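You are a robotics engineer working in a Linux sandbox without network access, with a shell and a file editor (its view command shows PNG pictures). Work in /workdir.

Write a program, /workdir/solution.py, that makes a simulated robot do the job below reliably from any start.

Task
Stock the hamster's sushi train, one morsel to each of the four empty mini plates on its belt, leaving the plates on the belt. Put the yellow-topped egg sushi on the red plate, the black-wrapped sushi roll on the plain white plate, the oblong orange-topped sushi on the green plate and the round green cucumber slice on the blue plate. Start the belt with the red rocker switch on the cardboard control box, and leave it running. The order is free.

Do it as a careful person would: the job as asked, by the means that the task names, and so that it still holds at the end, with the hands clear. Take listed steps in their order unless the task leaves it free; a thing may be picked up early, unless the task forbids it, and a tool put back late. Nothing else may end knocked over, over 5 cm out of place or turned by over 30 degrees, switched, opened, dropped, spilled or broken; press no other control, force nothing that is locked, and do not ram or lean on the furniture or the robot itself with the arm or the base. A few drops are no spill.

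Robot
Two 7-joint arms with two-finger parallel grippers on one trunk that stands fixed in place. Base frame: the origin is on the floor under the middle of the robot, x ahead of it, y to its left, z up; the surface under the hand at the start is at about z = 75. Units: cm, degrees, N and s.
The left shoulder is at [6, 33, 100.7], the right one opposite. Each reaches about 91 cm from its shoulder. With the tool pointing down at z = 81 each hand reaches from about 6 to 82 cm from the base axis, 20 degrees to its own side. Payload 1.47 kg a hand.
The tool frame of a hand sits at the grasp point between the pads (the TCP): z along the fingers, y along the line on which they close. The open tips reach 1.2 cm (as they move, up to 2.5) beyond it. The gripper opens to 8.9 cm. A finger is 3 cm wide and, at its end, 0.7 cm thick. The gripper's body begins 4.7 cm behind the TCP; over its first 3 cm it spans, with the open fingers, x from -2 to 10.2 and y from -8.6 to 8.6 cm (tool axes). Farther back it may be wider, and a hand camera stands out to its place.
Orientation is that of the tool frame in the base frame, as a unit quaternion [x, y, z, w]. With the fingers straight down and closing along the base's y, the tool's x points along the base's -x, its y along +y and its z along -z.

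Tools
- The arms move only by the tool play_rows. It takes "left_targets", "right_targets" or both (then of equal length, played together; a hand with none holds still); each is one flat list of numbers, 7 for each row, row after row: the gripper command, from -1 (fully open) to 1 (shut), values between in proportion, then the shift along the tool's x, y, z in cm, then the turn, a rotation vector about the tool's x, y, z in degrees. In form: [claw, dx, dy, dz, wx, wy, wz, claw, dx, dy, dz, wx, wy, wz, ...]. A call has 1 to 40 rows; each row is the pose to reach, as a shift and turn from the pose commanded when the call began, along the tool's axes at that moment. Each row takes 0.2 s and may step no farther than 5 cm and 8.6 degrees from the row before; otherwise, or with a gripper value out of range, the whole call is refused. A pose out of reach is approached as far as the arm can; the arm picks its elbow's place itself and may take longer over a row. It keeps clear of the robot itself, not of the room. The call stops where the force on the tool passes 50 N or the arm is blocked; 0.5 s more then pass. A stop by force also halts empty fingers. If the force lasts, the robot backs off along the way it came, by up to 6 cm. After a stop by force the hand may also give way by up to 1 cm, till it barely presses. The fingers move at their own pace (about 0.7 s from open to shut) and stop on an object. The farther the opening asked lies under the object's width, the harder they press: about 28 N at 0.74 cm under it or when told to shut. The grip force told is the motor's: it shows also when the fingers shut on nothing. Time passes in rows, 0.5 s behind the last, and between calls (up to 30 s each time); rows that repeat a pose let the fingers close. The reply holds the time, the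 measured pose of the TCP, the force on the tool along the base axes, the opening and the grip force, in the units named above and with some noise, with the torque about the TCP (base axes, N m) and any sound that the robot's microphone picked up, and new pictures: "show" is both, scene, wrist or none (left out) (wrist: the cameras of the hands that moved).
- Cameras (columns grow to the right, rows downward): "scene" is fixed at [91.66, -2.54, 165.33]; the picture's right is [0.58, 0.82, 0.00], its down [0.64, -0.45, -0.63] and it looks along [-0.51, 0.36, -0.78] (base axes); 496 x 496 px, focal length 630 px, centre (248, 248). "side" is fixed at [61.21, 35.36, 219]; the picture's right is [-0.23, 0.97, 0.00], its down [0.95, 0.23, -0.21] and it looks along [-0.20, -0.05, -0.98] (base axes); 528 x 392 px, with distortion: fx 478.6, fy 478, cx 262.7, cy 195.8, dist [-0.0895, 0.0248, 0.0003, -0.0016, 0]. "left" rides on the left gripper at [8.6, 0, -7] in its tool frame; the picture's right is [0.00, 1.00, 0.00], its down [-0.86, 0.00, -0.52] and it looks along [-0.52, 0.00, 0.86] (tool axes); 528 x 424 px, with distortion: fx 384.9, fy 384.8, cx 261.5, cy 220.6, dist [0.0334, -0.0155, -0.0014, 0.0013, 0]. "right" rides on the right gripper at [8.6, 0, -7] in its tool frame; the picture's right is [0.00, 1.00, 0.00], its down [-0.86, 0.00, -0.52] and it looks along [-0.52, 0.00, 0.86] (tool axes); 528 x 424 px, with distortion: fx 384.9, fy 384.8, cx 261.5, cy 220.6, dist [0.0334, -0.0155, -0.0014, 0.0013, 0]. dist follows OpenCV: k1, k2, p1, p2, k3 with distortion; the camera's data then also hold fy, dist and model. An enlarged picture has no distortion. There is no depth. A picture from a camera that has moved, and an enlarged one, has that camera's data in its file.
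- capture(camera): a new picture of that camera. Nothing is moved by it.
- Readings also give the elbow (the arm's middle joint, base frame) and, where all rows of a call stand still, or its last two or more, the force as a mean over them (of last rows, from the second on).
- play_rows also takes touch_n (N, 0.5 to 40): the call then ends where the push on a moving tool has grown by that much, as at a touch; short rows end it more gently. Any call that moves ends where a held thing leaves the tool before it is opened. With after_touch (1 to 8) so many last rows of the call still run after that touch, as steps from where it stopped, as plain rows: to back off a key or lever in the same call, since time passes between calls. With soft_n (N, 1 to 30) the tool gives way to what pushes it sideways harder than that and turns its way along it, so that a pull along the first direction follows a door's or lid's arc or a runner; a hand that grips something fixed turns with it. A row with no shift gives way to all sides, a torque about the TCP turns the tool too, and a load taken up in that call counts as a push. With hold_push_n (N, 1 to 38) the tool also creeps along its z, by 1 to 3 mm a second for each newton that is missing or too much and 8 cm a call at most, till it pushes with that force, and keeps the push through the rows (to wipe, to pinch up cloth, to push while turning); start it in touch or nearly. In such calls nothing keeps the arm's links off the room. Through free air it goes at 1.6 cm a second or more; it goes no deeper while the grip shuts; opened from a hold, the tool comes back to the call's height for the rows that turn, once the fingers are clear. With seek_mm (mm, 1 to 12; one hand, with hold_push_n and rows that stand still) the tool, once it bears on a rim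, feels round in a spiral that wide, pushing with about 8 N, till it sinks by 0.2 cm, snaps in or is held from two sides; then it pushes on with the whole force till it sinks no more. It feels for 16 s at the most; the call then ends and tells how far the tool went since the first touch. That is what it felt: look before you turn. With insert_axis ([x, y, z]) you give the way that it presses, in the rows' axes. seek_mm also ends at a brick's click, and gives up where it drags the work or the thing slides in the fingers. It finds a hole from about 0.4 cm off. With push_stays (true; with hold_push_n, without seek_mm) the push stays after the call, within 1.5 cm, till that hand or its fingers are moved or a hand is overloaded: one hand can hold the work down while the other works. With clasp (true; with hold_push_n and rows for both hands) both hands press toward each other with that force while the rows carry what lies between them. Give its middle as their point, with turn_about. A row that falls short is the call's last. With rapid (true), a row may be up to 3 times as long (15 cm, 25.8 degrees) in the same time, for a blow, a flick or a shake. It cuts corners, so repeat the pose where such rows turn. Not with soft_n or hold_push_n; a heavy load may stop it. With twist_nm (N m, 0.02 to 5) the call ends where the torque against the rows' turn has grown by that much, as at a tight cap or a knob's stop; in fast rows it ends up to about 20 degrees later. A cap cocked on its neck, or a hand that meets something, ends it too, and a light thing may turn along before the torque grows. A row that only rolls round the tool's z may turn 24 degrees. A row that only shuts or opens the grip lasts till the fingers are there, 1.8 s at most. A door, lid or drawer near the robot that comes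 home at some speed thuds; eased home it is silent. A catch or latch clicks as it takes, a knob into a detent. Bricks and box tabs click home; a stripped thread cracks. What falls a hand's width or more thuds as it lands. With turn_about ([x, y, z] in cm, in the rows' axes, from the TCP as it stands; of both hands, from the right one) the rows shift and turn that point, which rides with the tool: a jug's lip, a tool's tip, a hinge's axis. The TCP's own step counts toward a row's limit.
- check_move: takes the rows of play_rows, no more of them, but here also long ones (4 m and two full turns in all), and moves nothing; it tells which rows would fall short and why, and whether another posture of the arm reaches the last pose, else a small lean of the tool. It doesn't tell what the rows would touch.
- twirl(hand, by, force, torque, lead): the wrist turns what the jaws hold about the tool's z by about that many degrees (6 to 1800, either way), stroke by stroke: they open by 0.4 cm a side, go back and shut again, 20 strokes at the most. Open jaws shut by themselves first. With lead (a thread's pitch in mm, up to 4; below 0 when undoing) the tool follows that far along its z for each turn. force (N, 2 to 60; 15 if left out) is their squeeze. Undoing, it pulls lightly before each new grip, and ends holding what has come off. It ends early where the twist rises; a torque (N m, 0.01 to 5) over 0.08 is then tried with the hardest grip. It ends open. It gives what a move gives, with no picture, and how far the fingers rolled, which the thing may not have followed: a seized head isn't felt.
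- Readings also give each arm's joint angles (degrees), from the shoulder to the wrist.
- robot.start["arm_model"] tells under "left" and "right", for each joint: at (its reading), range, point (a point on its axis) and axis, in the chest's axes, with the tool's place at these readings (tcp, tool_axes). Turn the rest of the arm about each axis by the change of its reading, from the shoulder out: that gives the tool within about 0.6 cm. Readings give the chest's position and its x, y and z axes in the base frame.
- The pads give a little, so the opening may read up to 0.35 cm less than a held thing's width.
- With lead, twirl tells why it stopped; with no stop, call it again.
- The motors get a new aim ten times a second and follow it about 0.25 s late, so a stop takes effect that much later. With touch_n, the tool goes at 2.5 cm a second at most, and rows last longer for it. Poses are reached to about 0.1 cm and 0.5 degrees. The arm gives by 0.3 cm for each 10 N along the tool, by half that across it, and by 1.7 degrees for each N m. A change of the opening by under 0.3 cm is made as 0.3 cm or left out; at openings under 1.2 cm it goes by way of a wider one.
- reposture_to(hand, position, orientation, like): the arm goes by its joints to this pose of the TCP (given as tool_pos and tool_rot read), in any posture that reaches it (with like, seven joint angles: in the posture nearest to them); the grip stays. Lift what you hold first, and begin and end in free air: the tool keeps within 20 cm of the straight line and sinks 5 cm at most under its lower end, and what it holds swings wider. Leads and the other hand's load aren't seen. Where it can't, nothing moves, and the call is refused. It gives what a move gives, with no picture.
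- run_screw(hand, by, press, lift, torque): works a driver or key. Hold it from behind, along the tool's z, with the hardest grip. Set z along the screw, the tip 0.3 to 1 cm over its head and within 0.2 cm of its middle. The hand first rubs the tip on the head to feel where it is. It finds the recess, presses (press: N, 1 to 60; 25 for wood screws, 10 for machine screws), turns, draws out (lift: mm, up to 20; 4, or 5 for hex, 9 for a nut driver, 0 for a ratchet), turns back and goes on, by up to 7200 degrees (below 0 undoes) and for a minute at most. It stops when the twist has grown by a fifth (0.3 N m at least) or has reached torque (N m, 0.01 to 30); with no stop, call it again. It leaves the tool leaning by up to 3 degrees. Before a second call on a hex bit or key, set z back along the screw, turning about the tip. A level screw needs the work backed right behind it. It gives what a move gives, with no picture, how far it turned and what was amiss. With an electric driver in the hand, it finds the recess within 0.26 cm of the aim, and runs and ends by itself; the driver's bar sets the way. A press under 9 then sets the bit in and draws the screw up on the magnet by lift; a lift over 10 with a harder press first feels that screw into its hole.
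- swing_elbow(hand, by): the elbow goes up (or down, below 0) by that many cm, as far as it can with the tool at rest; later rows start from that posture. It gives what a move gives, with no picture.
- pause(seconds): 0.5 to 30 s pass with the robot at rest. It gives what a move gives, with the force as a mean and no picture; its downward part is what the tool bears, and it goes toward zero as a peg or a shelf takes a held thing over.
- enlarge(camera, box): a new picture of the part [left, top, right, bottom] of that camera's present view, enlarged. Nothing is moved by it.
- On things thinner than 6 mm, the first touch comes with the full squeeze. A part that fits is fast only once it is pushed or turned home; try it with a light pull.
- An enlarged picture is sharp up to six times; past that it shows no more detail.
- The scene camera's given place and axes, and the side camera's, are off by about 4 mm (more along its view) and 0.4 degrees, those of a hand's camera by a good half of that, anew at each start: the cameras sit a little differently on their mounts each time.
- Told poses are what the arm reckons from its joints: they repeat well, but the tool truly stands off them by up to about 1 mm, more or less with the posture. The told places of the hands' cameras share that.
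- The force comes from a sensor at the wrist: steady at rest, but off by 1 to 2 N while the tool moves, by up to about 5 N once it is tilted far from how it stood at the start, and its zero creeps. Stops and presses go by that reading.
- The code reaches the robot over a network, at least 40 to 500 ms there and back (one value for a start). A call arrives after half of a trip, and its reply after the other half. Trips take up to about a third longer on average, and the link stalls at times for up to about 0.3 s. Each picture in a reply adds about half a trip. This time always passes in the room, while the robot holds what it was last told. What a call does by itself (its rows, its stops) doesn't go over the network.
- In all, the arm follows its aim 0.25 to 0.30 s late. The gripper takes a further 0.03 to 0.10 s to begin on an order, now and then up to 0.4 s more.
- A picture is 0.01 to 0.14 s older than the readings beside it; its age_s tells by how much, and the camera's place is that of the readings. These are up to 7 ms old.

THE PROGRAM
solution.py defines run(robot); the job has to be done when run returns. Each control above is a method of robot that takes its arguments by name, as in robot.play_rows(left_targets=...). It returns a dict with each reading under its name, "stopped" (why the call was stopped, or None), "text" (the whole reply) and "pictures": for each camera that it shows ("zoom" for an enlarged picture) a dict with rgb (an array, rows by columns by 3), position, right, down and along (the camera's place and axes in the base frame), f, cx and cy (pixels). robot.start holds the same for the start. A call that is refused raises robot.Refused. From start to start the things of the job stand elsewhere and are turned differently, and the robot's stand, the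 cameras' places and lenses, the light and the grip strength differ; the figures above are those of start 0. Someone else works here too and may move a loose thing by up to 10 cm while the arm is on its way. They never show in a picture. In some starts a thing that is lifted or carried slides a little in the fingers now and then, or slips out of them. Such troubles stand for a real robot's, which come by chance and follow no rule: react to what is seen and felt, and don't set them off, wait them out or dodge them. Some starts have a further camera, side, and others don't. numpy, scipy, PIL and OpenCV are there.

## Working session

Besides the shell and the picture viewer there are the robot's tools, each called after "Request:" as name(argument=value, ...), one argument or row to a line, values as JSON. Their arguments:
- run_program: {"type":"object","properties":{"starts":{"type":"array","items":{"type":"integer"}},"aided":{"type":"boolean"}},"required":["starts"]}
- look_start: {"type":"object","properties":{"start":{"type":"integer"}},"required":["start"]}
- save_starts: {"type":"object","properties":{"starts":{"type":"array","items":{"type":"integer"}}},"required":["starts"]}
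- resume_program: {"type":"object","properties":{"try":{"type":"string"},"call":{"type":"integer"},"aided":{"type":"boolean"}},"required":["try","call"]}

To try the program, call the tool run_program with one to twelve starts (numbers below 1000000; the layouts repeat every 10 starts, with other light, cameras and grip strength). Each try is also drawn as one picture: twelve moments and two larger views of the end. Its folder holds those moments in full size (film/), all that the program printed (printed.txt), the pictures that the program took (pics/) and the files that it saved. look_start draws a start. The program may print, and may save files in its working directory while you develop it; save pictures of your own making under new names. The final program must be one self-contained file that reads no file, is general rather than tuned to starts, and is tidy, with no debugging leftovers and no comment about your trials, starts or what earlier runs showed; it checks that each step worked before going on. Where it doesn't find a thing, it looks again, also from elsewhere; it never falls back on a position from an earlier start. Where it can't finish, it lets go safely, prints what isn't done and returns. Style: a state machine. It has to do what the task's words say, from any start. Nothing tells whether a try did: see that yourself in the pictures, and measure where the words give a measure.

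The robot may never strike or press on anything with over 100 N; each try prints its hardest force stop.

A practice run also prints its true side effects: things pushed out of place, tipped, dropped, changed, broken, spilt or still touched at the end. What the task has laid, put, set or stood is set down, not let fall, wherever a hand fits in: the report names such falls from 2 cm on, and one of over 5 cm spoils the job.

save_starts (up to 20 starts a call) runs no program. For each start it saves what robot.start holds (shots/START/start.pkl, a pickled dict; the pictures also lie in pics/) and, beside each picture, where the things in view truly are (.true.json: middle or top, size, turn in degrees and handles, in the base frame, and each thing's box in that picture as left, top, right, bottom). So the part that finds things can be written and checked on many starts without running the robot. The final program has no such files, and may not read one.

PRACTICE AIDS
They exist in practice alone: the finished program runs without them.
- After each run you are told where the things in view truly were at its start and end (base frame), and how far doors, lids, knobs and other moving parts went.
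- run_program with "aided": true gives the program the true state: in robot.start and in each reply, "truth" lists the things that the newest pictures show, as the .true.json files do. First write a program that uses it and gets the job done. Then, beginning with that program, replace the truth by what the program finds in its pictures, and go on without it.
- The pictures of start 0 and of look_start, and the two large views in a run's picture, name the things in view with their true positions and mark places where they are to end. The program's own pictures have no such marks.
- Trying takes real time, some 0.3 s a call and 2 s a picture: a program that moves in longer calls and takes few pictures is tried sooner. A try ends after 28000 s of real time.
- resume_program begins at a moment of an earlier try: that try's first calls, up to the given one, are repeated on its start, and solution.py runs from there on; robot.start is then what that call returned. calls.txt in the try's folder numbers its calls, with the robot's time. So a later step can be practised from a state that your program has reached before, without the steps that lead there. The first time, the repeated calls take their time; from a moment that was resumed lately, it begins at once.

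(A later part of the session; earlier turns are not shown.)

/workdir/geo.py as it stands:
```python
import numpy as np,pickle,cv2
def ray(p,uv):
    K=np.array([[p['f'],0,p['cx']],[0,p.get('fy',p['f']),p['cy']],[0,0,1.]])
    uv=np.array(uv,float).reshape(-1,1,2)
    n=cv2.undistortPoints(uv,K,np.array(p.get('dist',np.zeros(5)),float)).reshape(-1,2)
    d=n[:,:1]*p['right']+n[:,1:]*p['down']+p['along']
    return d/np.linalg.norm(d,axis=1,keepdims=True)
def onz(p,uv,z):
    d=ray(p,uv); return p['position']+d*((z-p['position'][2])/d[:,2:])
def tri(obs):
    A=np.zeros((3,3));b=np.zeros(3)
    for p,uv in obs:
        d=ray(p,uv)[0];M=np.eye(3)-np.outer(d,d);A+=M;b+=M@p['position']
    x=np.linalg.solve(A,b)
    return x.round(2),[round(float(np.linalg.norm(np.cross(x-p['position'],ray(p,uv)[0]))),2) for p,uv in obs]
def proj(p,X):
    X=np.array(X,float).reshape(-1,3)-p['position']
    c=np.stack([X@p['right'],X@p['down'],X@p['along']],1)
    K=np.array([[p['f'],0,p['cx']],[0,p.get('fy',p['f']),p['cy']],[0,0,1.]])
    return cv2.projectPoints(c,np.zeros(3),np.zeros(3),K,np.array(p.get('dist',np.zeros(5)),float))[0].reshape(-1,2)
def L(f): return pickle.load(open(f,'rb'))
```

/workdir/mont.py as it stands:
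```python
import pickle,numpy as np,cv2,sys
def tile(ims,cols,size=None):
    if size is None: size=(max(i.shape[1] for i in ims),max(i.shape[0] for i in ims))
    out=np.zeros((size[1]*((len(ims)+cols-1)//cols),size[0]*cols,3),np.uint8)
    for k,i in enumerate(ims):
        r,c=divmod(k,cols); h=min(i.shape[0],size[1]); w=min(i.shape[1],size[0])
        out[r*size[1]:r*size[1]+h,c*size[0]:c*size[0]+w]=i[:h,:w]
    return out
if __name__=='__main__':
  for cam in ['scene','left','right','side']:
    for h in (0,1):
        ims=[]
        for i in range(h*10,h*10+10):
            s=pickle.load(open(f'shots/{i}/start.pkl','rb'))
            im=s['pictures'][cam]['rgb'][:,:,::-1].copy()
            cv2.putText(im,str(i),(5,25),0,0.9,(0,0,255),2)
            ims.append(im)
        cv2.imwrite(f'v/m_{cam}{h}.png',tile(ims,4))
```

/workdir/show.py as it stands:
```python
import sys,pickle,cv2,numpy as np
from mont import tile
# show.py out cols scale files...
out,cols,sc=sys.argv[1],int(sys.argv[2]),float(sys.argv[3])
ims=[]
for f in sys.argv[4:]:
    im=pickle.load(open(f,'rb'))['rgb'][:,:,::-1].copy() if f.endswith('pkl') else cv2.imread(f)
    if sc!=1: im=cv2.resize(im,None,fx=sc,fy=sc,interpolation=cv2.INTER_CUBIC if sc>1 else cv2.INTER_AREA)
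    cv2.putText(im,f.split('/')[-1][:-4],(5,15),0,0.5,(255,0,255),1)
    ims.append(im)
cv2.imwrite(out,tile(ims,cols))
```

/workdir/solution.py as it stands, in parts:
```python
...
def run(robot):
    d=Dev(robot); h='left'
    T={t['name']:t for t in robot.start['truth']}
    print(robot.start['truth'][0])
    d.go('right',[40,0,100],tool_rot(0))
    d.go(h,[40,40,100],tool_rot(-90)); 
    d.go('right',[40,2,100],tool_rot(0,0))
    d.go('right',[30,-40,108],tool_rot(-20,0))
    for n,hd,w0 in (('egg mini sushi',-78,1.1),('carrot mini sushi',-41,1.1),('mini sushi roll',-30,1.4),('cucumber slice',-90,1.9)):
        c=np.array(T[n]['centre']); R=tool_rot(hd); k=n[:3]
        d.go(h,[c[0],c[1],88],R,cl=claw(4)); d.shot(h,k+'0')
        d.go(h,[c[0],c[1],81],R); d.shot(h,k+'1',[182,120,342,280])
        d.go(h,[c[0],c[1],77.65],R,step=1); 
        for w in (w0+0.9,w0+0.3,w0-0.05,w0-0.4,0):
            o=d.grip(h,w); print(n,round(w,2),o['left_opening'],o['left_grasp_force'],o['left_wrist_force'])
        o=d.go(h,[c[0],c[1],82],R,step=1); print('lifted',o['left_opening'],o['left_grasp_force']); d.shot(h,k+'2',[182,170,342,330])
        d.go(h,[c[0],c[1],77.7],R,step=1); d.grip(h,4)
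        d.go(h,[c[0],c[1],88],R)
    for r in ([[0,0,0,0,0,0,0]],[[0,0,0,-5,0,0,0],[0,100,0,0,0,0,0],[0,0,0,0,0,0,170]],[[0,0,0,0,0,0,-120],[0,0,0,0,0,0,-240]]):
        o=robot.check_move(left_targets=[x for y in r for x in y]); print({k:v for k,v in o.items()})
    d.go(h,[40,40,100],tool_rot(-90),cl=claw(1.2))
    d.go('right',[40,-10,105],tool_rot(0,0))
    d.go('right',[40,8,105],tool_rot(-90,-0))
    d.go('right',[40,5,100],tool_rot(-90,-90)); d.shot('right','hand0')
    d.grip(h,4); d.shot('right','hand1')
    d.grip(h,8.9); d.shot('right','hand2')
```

View /workdir/v/a.png

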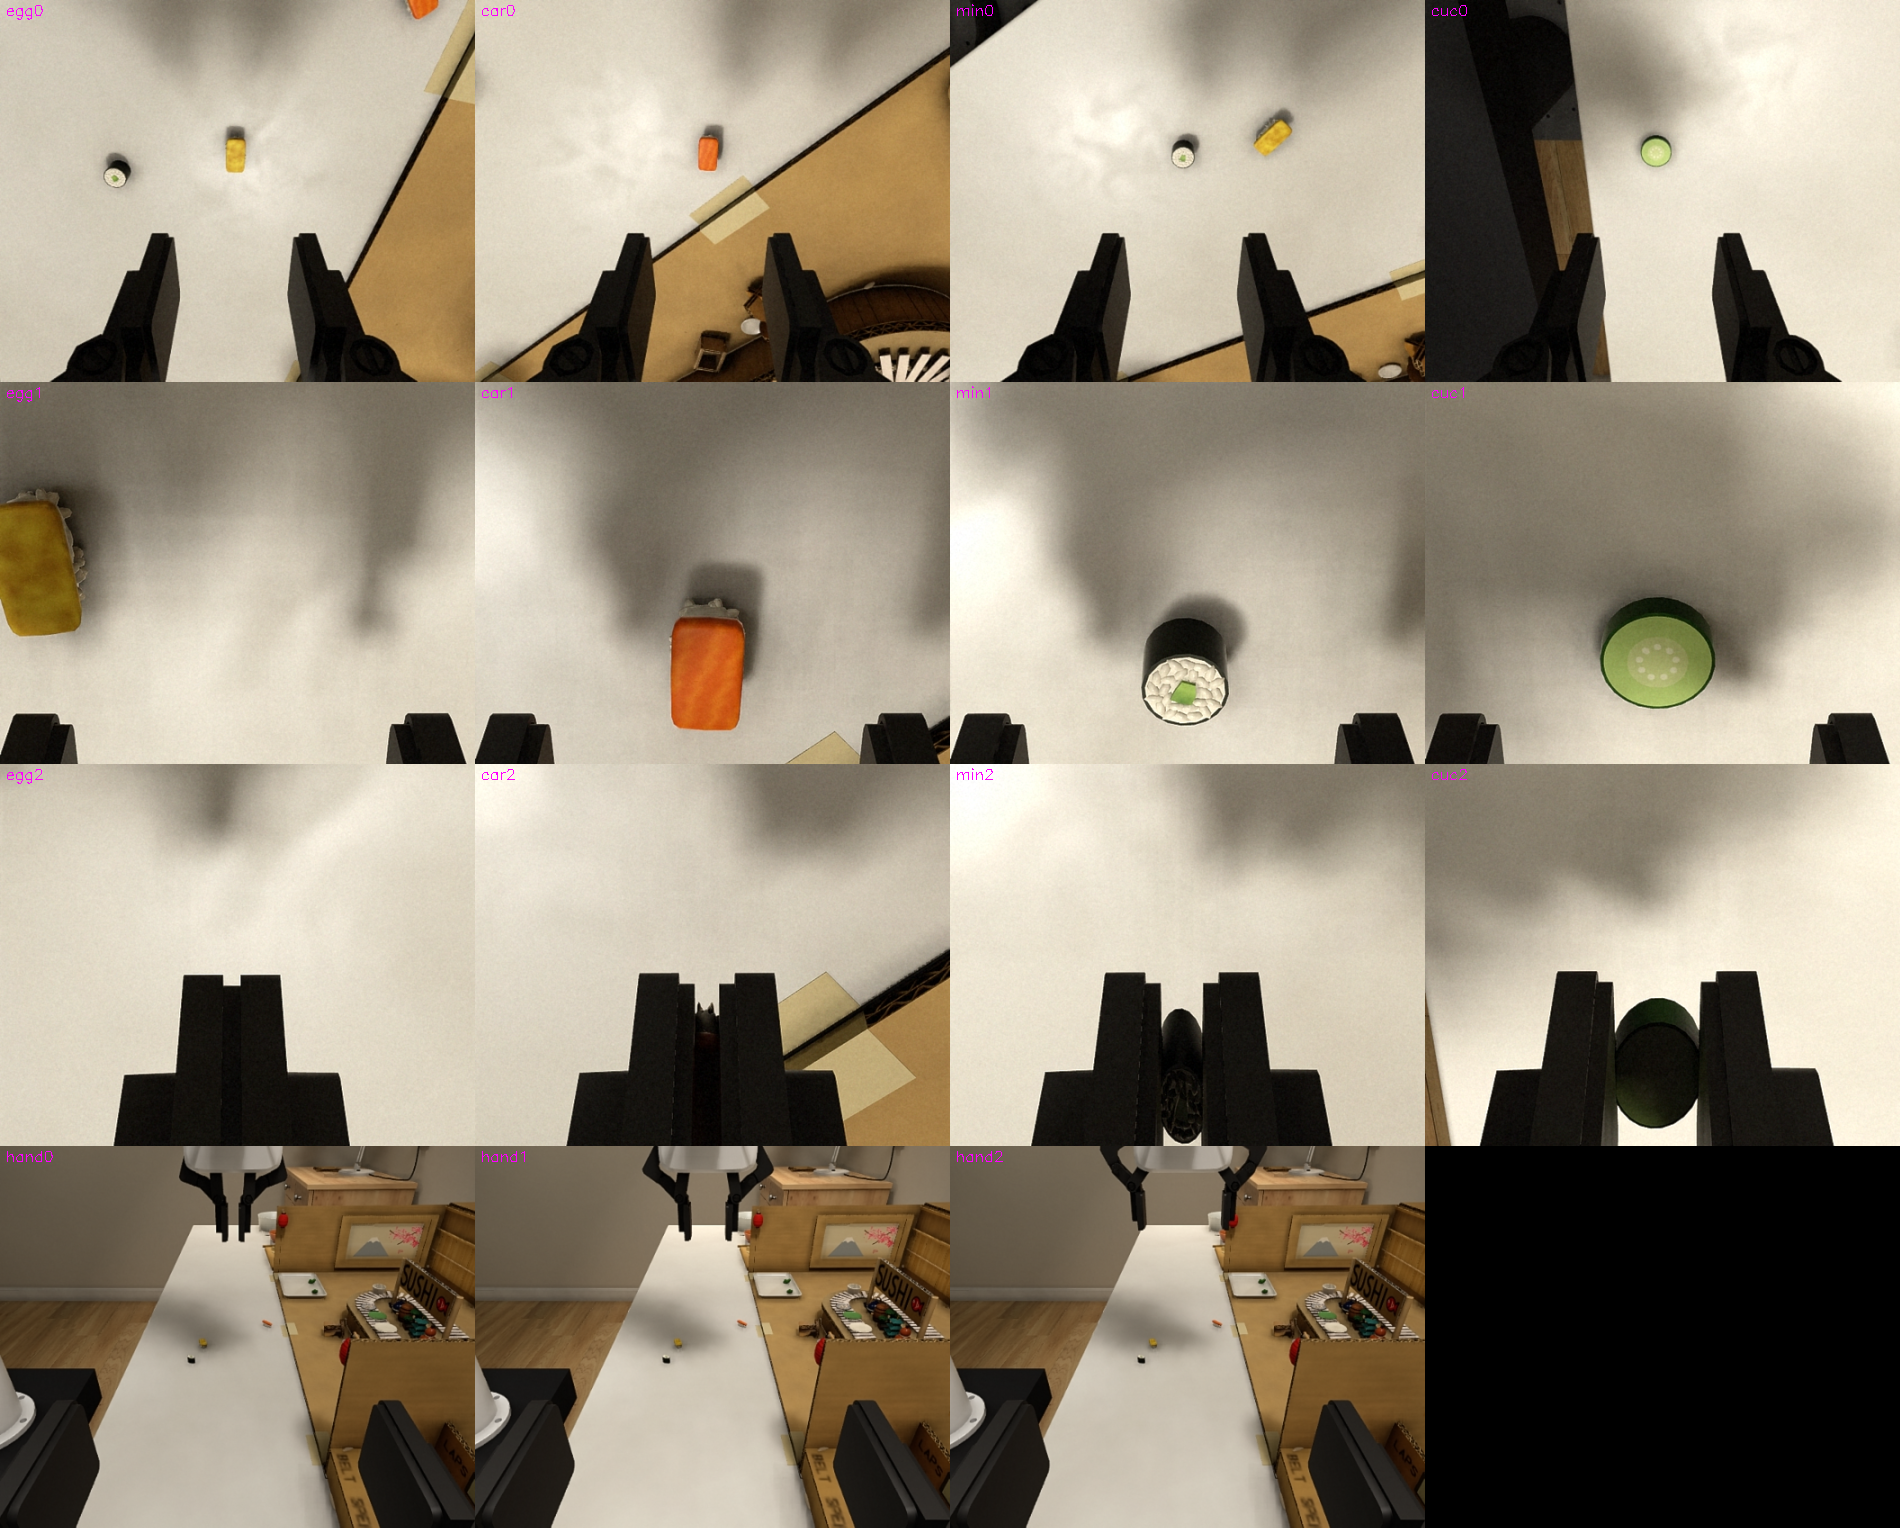

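```bash
cd /workdir
cat > t2.py <<'E'
from geo import *
np.set_printoptions(suppress=True,precision=1,linewidth=200)
for i in range(20):
    s=L(f'shots/{i}/start.pkl'); print(i,np.array(s['left_joint angles']),np.array(s['right_joint angles']))
for n in ('hand0','hand1'):
  H=L(f'runs/003_start0/{n}.pkl'); st=H['state']; g=H['rgb'].mean(2)
  cv2.imwrite(f'v/{n}.png',cv2.resize(H['rgb'][:130,180:340,::-1],None,fx=4,fy=4,interpolation=cv2.INTER_CUBIC))
  for v in range(2,112,8):
    us=np.where(g[v,185:335]<45)[0]+185
    if len(us):
        d=ray(H,[(us.min(),v)])[0]; X=H['position']+d*(40-H['position'][1])/d[1]; print(n,v,X-st['left_tool_pos'],end=' | ')
  print()
E
python3 t2.py
```

```text
0 [-37.  -22.4   3.1 119.6   1.2  82.7 145.8] [  36.1   12.4    6.9   90.    -1.5   77.6 -136.9]
1 [-47.7 -20.4  16.  115.4   5.4  84.2 146.9] [  36.9   13.8    6.9   92.9   -1.7   73.4 -136. ]
2 [-62.8 -25.9  40.5 126.9  17.1  74.  149.9] [  28.2    7.7   11.6   90.6   -1.6   81.8 -140. ]
3 [  13.2   -2.2    0.   113.7    0.    68.5 -166.8] [  65.5  -21.6  -35.9  116.8  -12.6   81.1 -146.5]
4 [-86.1 -15.   -2.4 123.2  -0.5  71.6  91.6] [  40.5   16.3    4.5   91.3   -1.3   72.5 -134.7]
5 [-38.1 -23.4   7.6 121.8   3.1  81.4 148.5] [  30.5   10.9   11.8   89.2   -2.3   80.1 -137.5]
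6 [  27.5   -3.9    3.1  113.8    0.3   70.1 -149.4] [  65.2  -27.9  -48.8  121.6  -21.    78.3 -155.6]
7 [-31.5 -22.   15.2 123.    5.8  78.4 161.5] [  10.    18.8   26.5   90.5   -8.6   72.8 -142.1]
8 [-59.  -24.8  18.3 118.4   7.6  85.4 137.1] [  33.7   12.     9.2   91.1   -1.9   77.1 -136.9]
9 [-42.6 -31.3  12.3 131.5   6.5  79.3 146.7] [  15.7   14.5   23.2   91.5   -5.8   75.3 -140.3]
10 [-70.8 -24.8  35.2 119.7  14.2  81.2 139.7] [  45.7    6.     4.4   90.    -0.5   84.1 -129.9]
11 [-62.2 -23.5  24.9 116.3   9.7  85.3 140. ] [  41.2   16.8    4.4   89.7   -1.3   73.6 -134.3]
12 [-80.  -17.7  56.7 106.3  14.7  83.9 153.7] [  34.9   12.7    8.1   95.3   -1.9   72.1 -136.6]
13 [  50.   -13.9  -22.9  121.1   -5.6   71.8 -150.5] [ 118.3  -42.5  -83.8  107.2  -42.8   81.5 -135.4]
14 [-81.9 -15.   -6.  111.2  -1.5  83.8  92.6] [  46.5    7.6    5.1   92.2   -0.7   80.2 -128.4]
15 [-62.3 -24.   24.  116.9   9.5  85.2 139.3] [  32.9   11.2    9.3   94.1   -1.9   74.9 -137.5]
16 [  40.9   -7.8  -11.8  114.9   -1.7   72.7 -150.3] [  71.9  -47.5  -39.4  125.6  -28.    93.9 -139.3]
17 [-77.6 -26.6  42.9 123.6  18.2  77.3 138. ] [  24.6    4.8   13.1   98.7   -1.1   76.7 -142.1]
18 [-32.  -13.9  11.8 124.3   3.1  69.3 158.5] [  44.6    3.4    3.8   93.7   -0.2   83.  -131.6]
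19 [-50.6 -44.1  23.3 144.1  16.3  78.1 143. ] [  29.6   10.1   11.6   98.5   -2.1   71.6 -138.4]
hand0 18 [-5.7  0.   5.7] | hand0 26 [-6.  0.  5.] | hand0 34 [-6.2  0.   4.3] | hand0 42 [-5.1  0.   3.6] | hand0 50 [-3.7  0.   2.9] | hand0 58 [-2.9  0.   2.2] | hand0 66 [-2.4  0.   1.4] | hand0 74 [-2.4  0.   0.7] | hand0 82 [-2.3  0.  -0.1] | hand0 90 [-2.4  0.  -0.9] | hand0 98 [-1.6  0.  -1.7] | 
hand1 2 [-6.1  0.   7. ] | hand1 10 [-6.5  0.   6.4] | hand1 18 [-7.   0.   5.7] | hand1 26 [-7.4  0.   5. ] | hand1 34 [-6.8  0.   4.3] | hand1 42 [-5.7  0.   3.6] | hand1 50 [-4.9  0.   2.9] | hand1 58 [-4.2  0.   2.2] | hand1 66 [-3.8  0.   1.4] | hand1 74 [-3.7  0.   0.7] | hand1 82 [-3.8  0.  -0.1] | hand1 90 [-3.7  0.  -0.9] | hand1 98 [-3.1  0.  -1.7] | 
```

```bash
cd /workdir; cat > t3.py <<'E'
from geo import *
np.set_printoptions(suppress=True,precision=1,linewidth=200)
# top-down mosaics of fixed cameras in the station frame
import json
def station(i):
    for t in json.load(open(f'shots/{i}/pics/000_scene.true.json'))['things']:
        if t['name']=='belt switch':
            a=np.arctan2(t['axis'][1],t['axis'][0])-np.pi/2; R=np.array([[np.cos(a),-np.sin(a)],[np.sin(a),np.cos(a)]])
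            return np.array(t['centre'][:2])-R@[-13.8,-28.2],R
if __name__=='__main__':
    ims=[]
    for i,c in ((0,'side'),(9,'side')):
        o,R=station(i); p=L(f'shots/{i}/start.pkl')['pictures'][c]
        v,u=np.meshgrid(np.arange(90,-110,-0.125),np.arange(40,-60,-0.125))
        X=np.concatenate([np.stack([u,v],-1)@R.T+o,np.full(u.shape+(1,),75.)],-1)
        m=proj(p,X).reshape(u.shape+(2,)).astype('f4')
        im=cv2.remap(p['rgb'][:,:,::-1].copy(),m[...,0],m[...,1],cv2.INTER_CUBIC)
        for vv in range(-100,90,10): cv2.line(im,((90-vv)*8,0),((90-vv)*8,800),(255,0,0),1); cv2.putText(im,str(vv),((90-vv)*8+2,12),0,0.45,(255,0,255),1)
        for uu in range(-50,40,10): cv2.line(im,(0,(40-uu)*8),(1600,(40-uu)*8),(255,0,0),1); cv2.putText(im,str(uu),(2,(40-uu)*8-2),0,0.45,(255,0,255),1)
        ims.append(im)
    cv2.imwrite('v/a.png',cv2.resize(np.vstack(ims),None,fx=.75,fy=.75,interpolation=cv2.INTER_AREA))
    for i in range(10):
        o,R=station(i); T={t['name']:t for t in json.load(open(f'shots/{i}/pics/000_scene.true.json'))['things']}
        print(i,o,'robot',-o@R,*[(np.array(T[n]['centre'][:2])-o)@R for n in ('egg mini sushi','mini sushi roll','carrot mini sushi','cucumber slice','red mini plate','blue mini plate')])
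E
python3 t3.py
```

```text
0 [70. 50.] robot [-70. -50.] [-30.4   0. ] [-37.4  -2.9] [-23.6   9.9] [-43.4 -45. ] [-5.3 -7.9] [  0.4 -12.9]
1 [70.6 70.7] robot [-99.9  -0.1] [-25.1 -21.1] [-45.5   4.3] [-36.9  -3.4] [-37.6 -35.6] [-5.5 -5.9] [ -1.1 -12.9]
2 [80. 40.] robot [-80. -40.] [-28.2 -25.6] [-42.1  -5. ] [-44.4 -14. ] [-26.3 -31.9] [-5.3 -7.9] [ -1.2 -12.8]
3 [80.  0.] robot [-80.   0.] [-43.5  -7.8] [-31.8  13.6] [-44.   15.8] [-44.9 -15.3] [-5.  -4.4] [ -1.2 -12.8]
4 [70. 50.] robot [-70. -50.] [-46.   -3.2] [-44.9  -8.4] [-26.3 -23.2] [-23.7  -5.3] [ 5.2 -2.8] [ -1.2 -12.8]
5 [85. 45.] robot [-85. -45.] [-41.3 -23.4] [-43.2 -15.2] [-37.   -5.4] [-31.   -9.1] [-5.3 -7.9] [ -1.2 -12.8]
6 [75.  5.] robot [-75.  -5.] [-38.7  -7.4] [-39.6 -21.9] [-28.1  -7.5] [-23.1 -42.5] [-5.3 -7.9] [ -1.2 -12.8]
7 [75. 35.] robot [-75. -35.] [-31.1 -37.8] [-36.1 -20. ] [-30.5  16.5] [-30.7 -11.2] [-5.3 -7.9] [ -1.2 -12.8]
8 [63.6 70.7] robot [-95.  -5.] [-24.1  -6. ] [-27.7  -9.7] [-45.8   0.6] [-44.  -23.2] [-5.  -9.3] [ -1.2 -12.8]
9 [75. 35.] robot [-75. -35.] [-30.1   5.8] [-41.1   5.5] [-29.7  21.9] [-27.6 -43.2] [-5.  -5.2] [ -1.2 -12.8]
```

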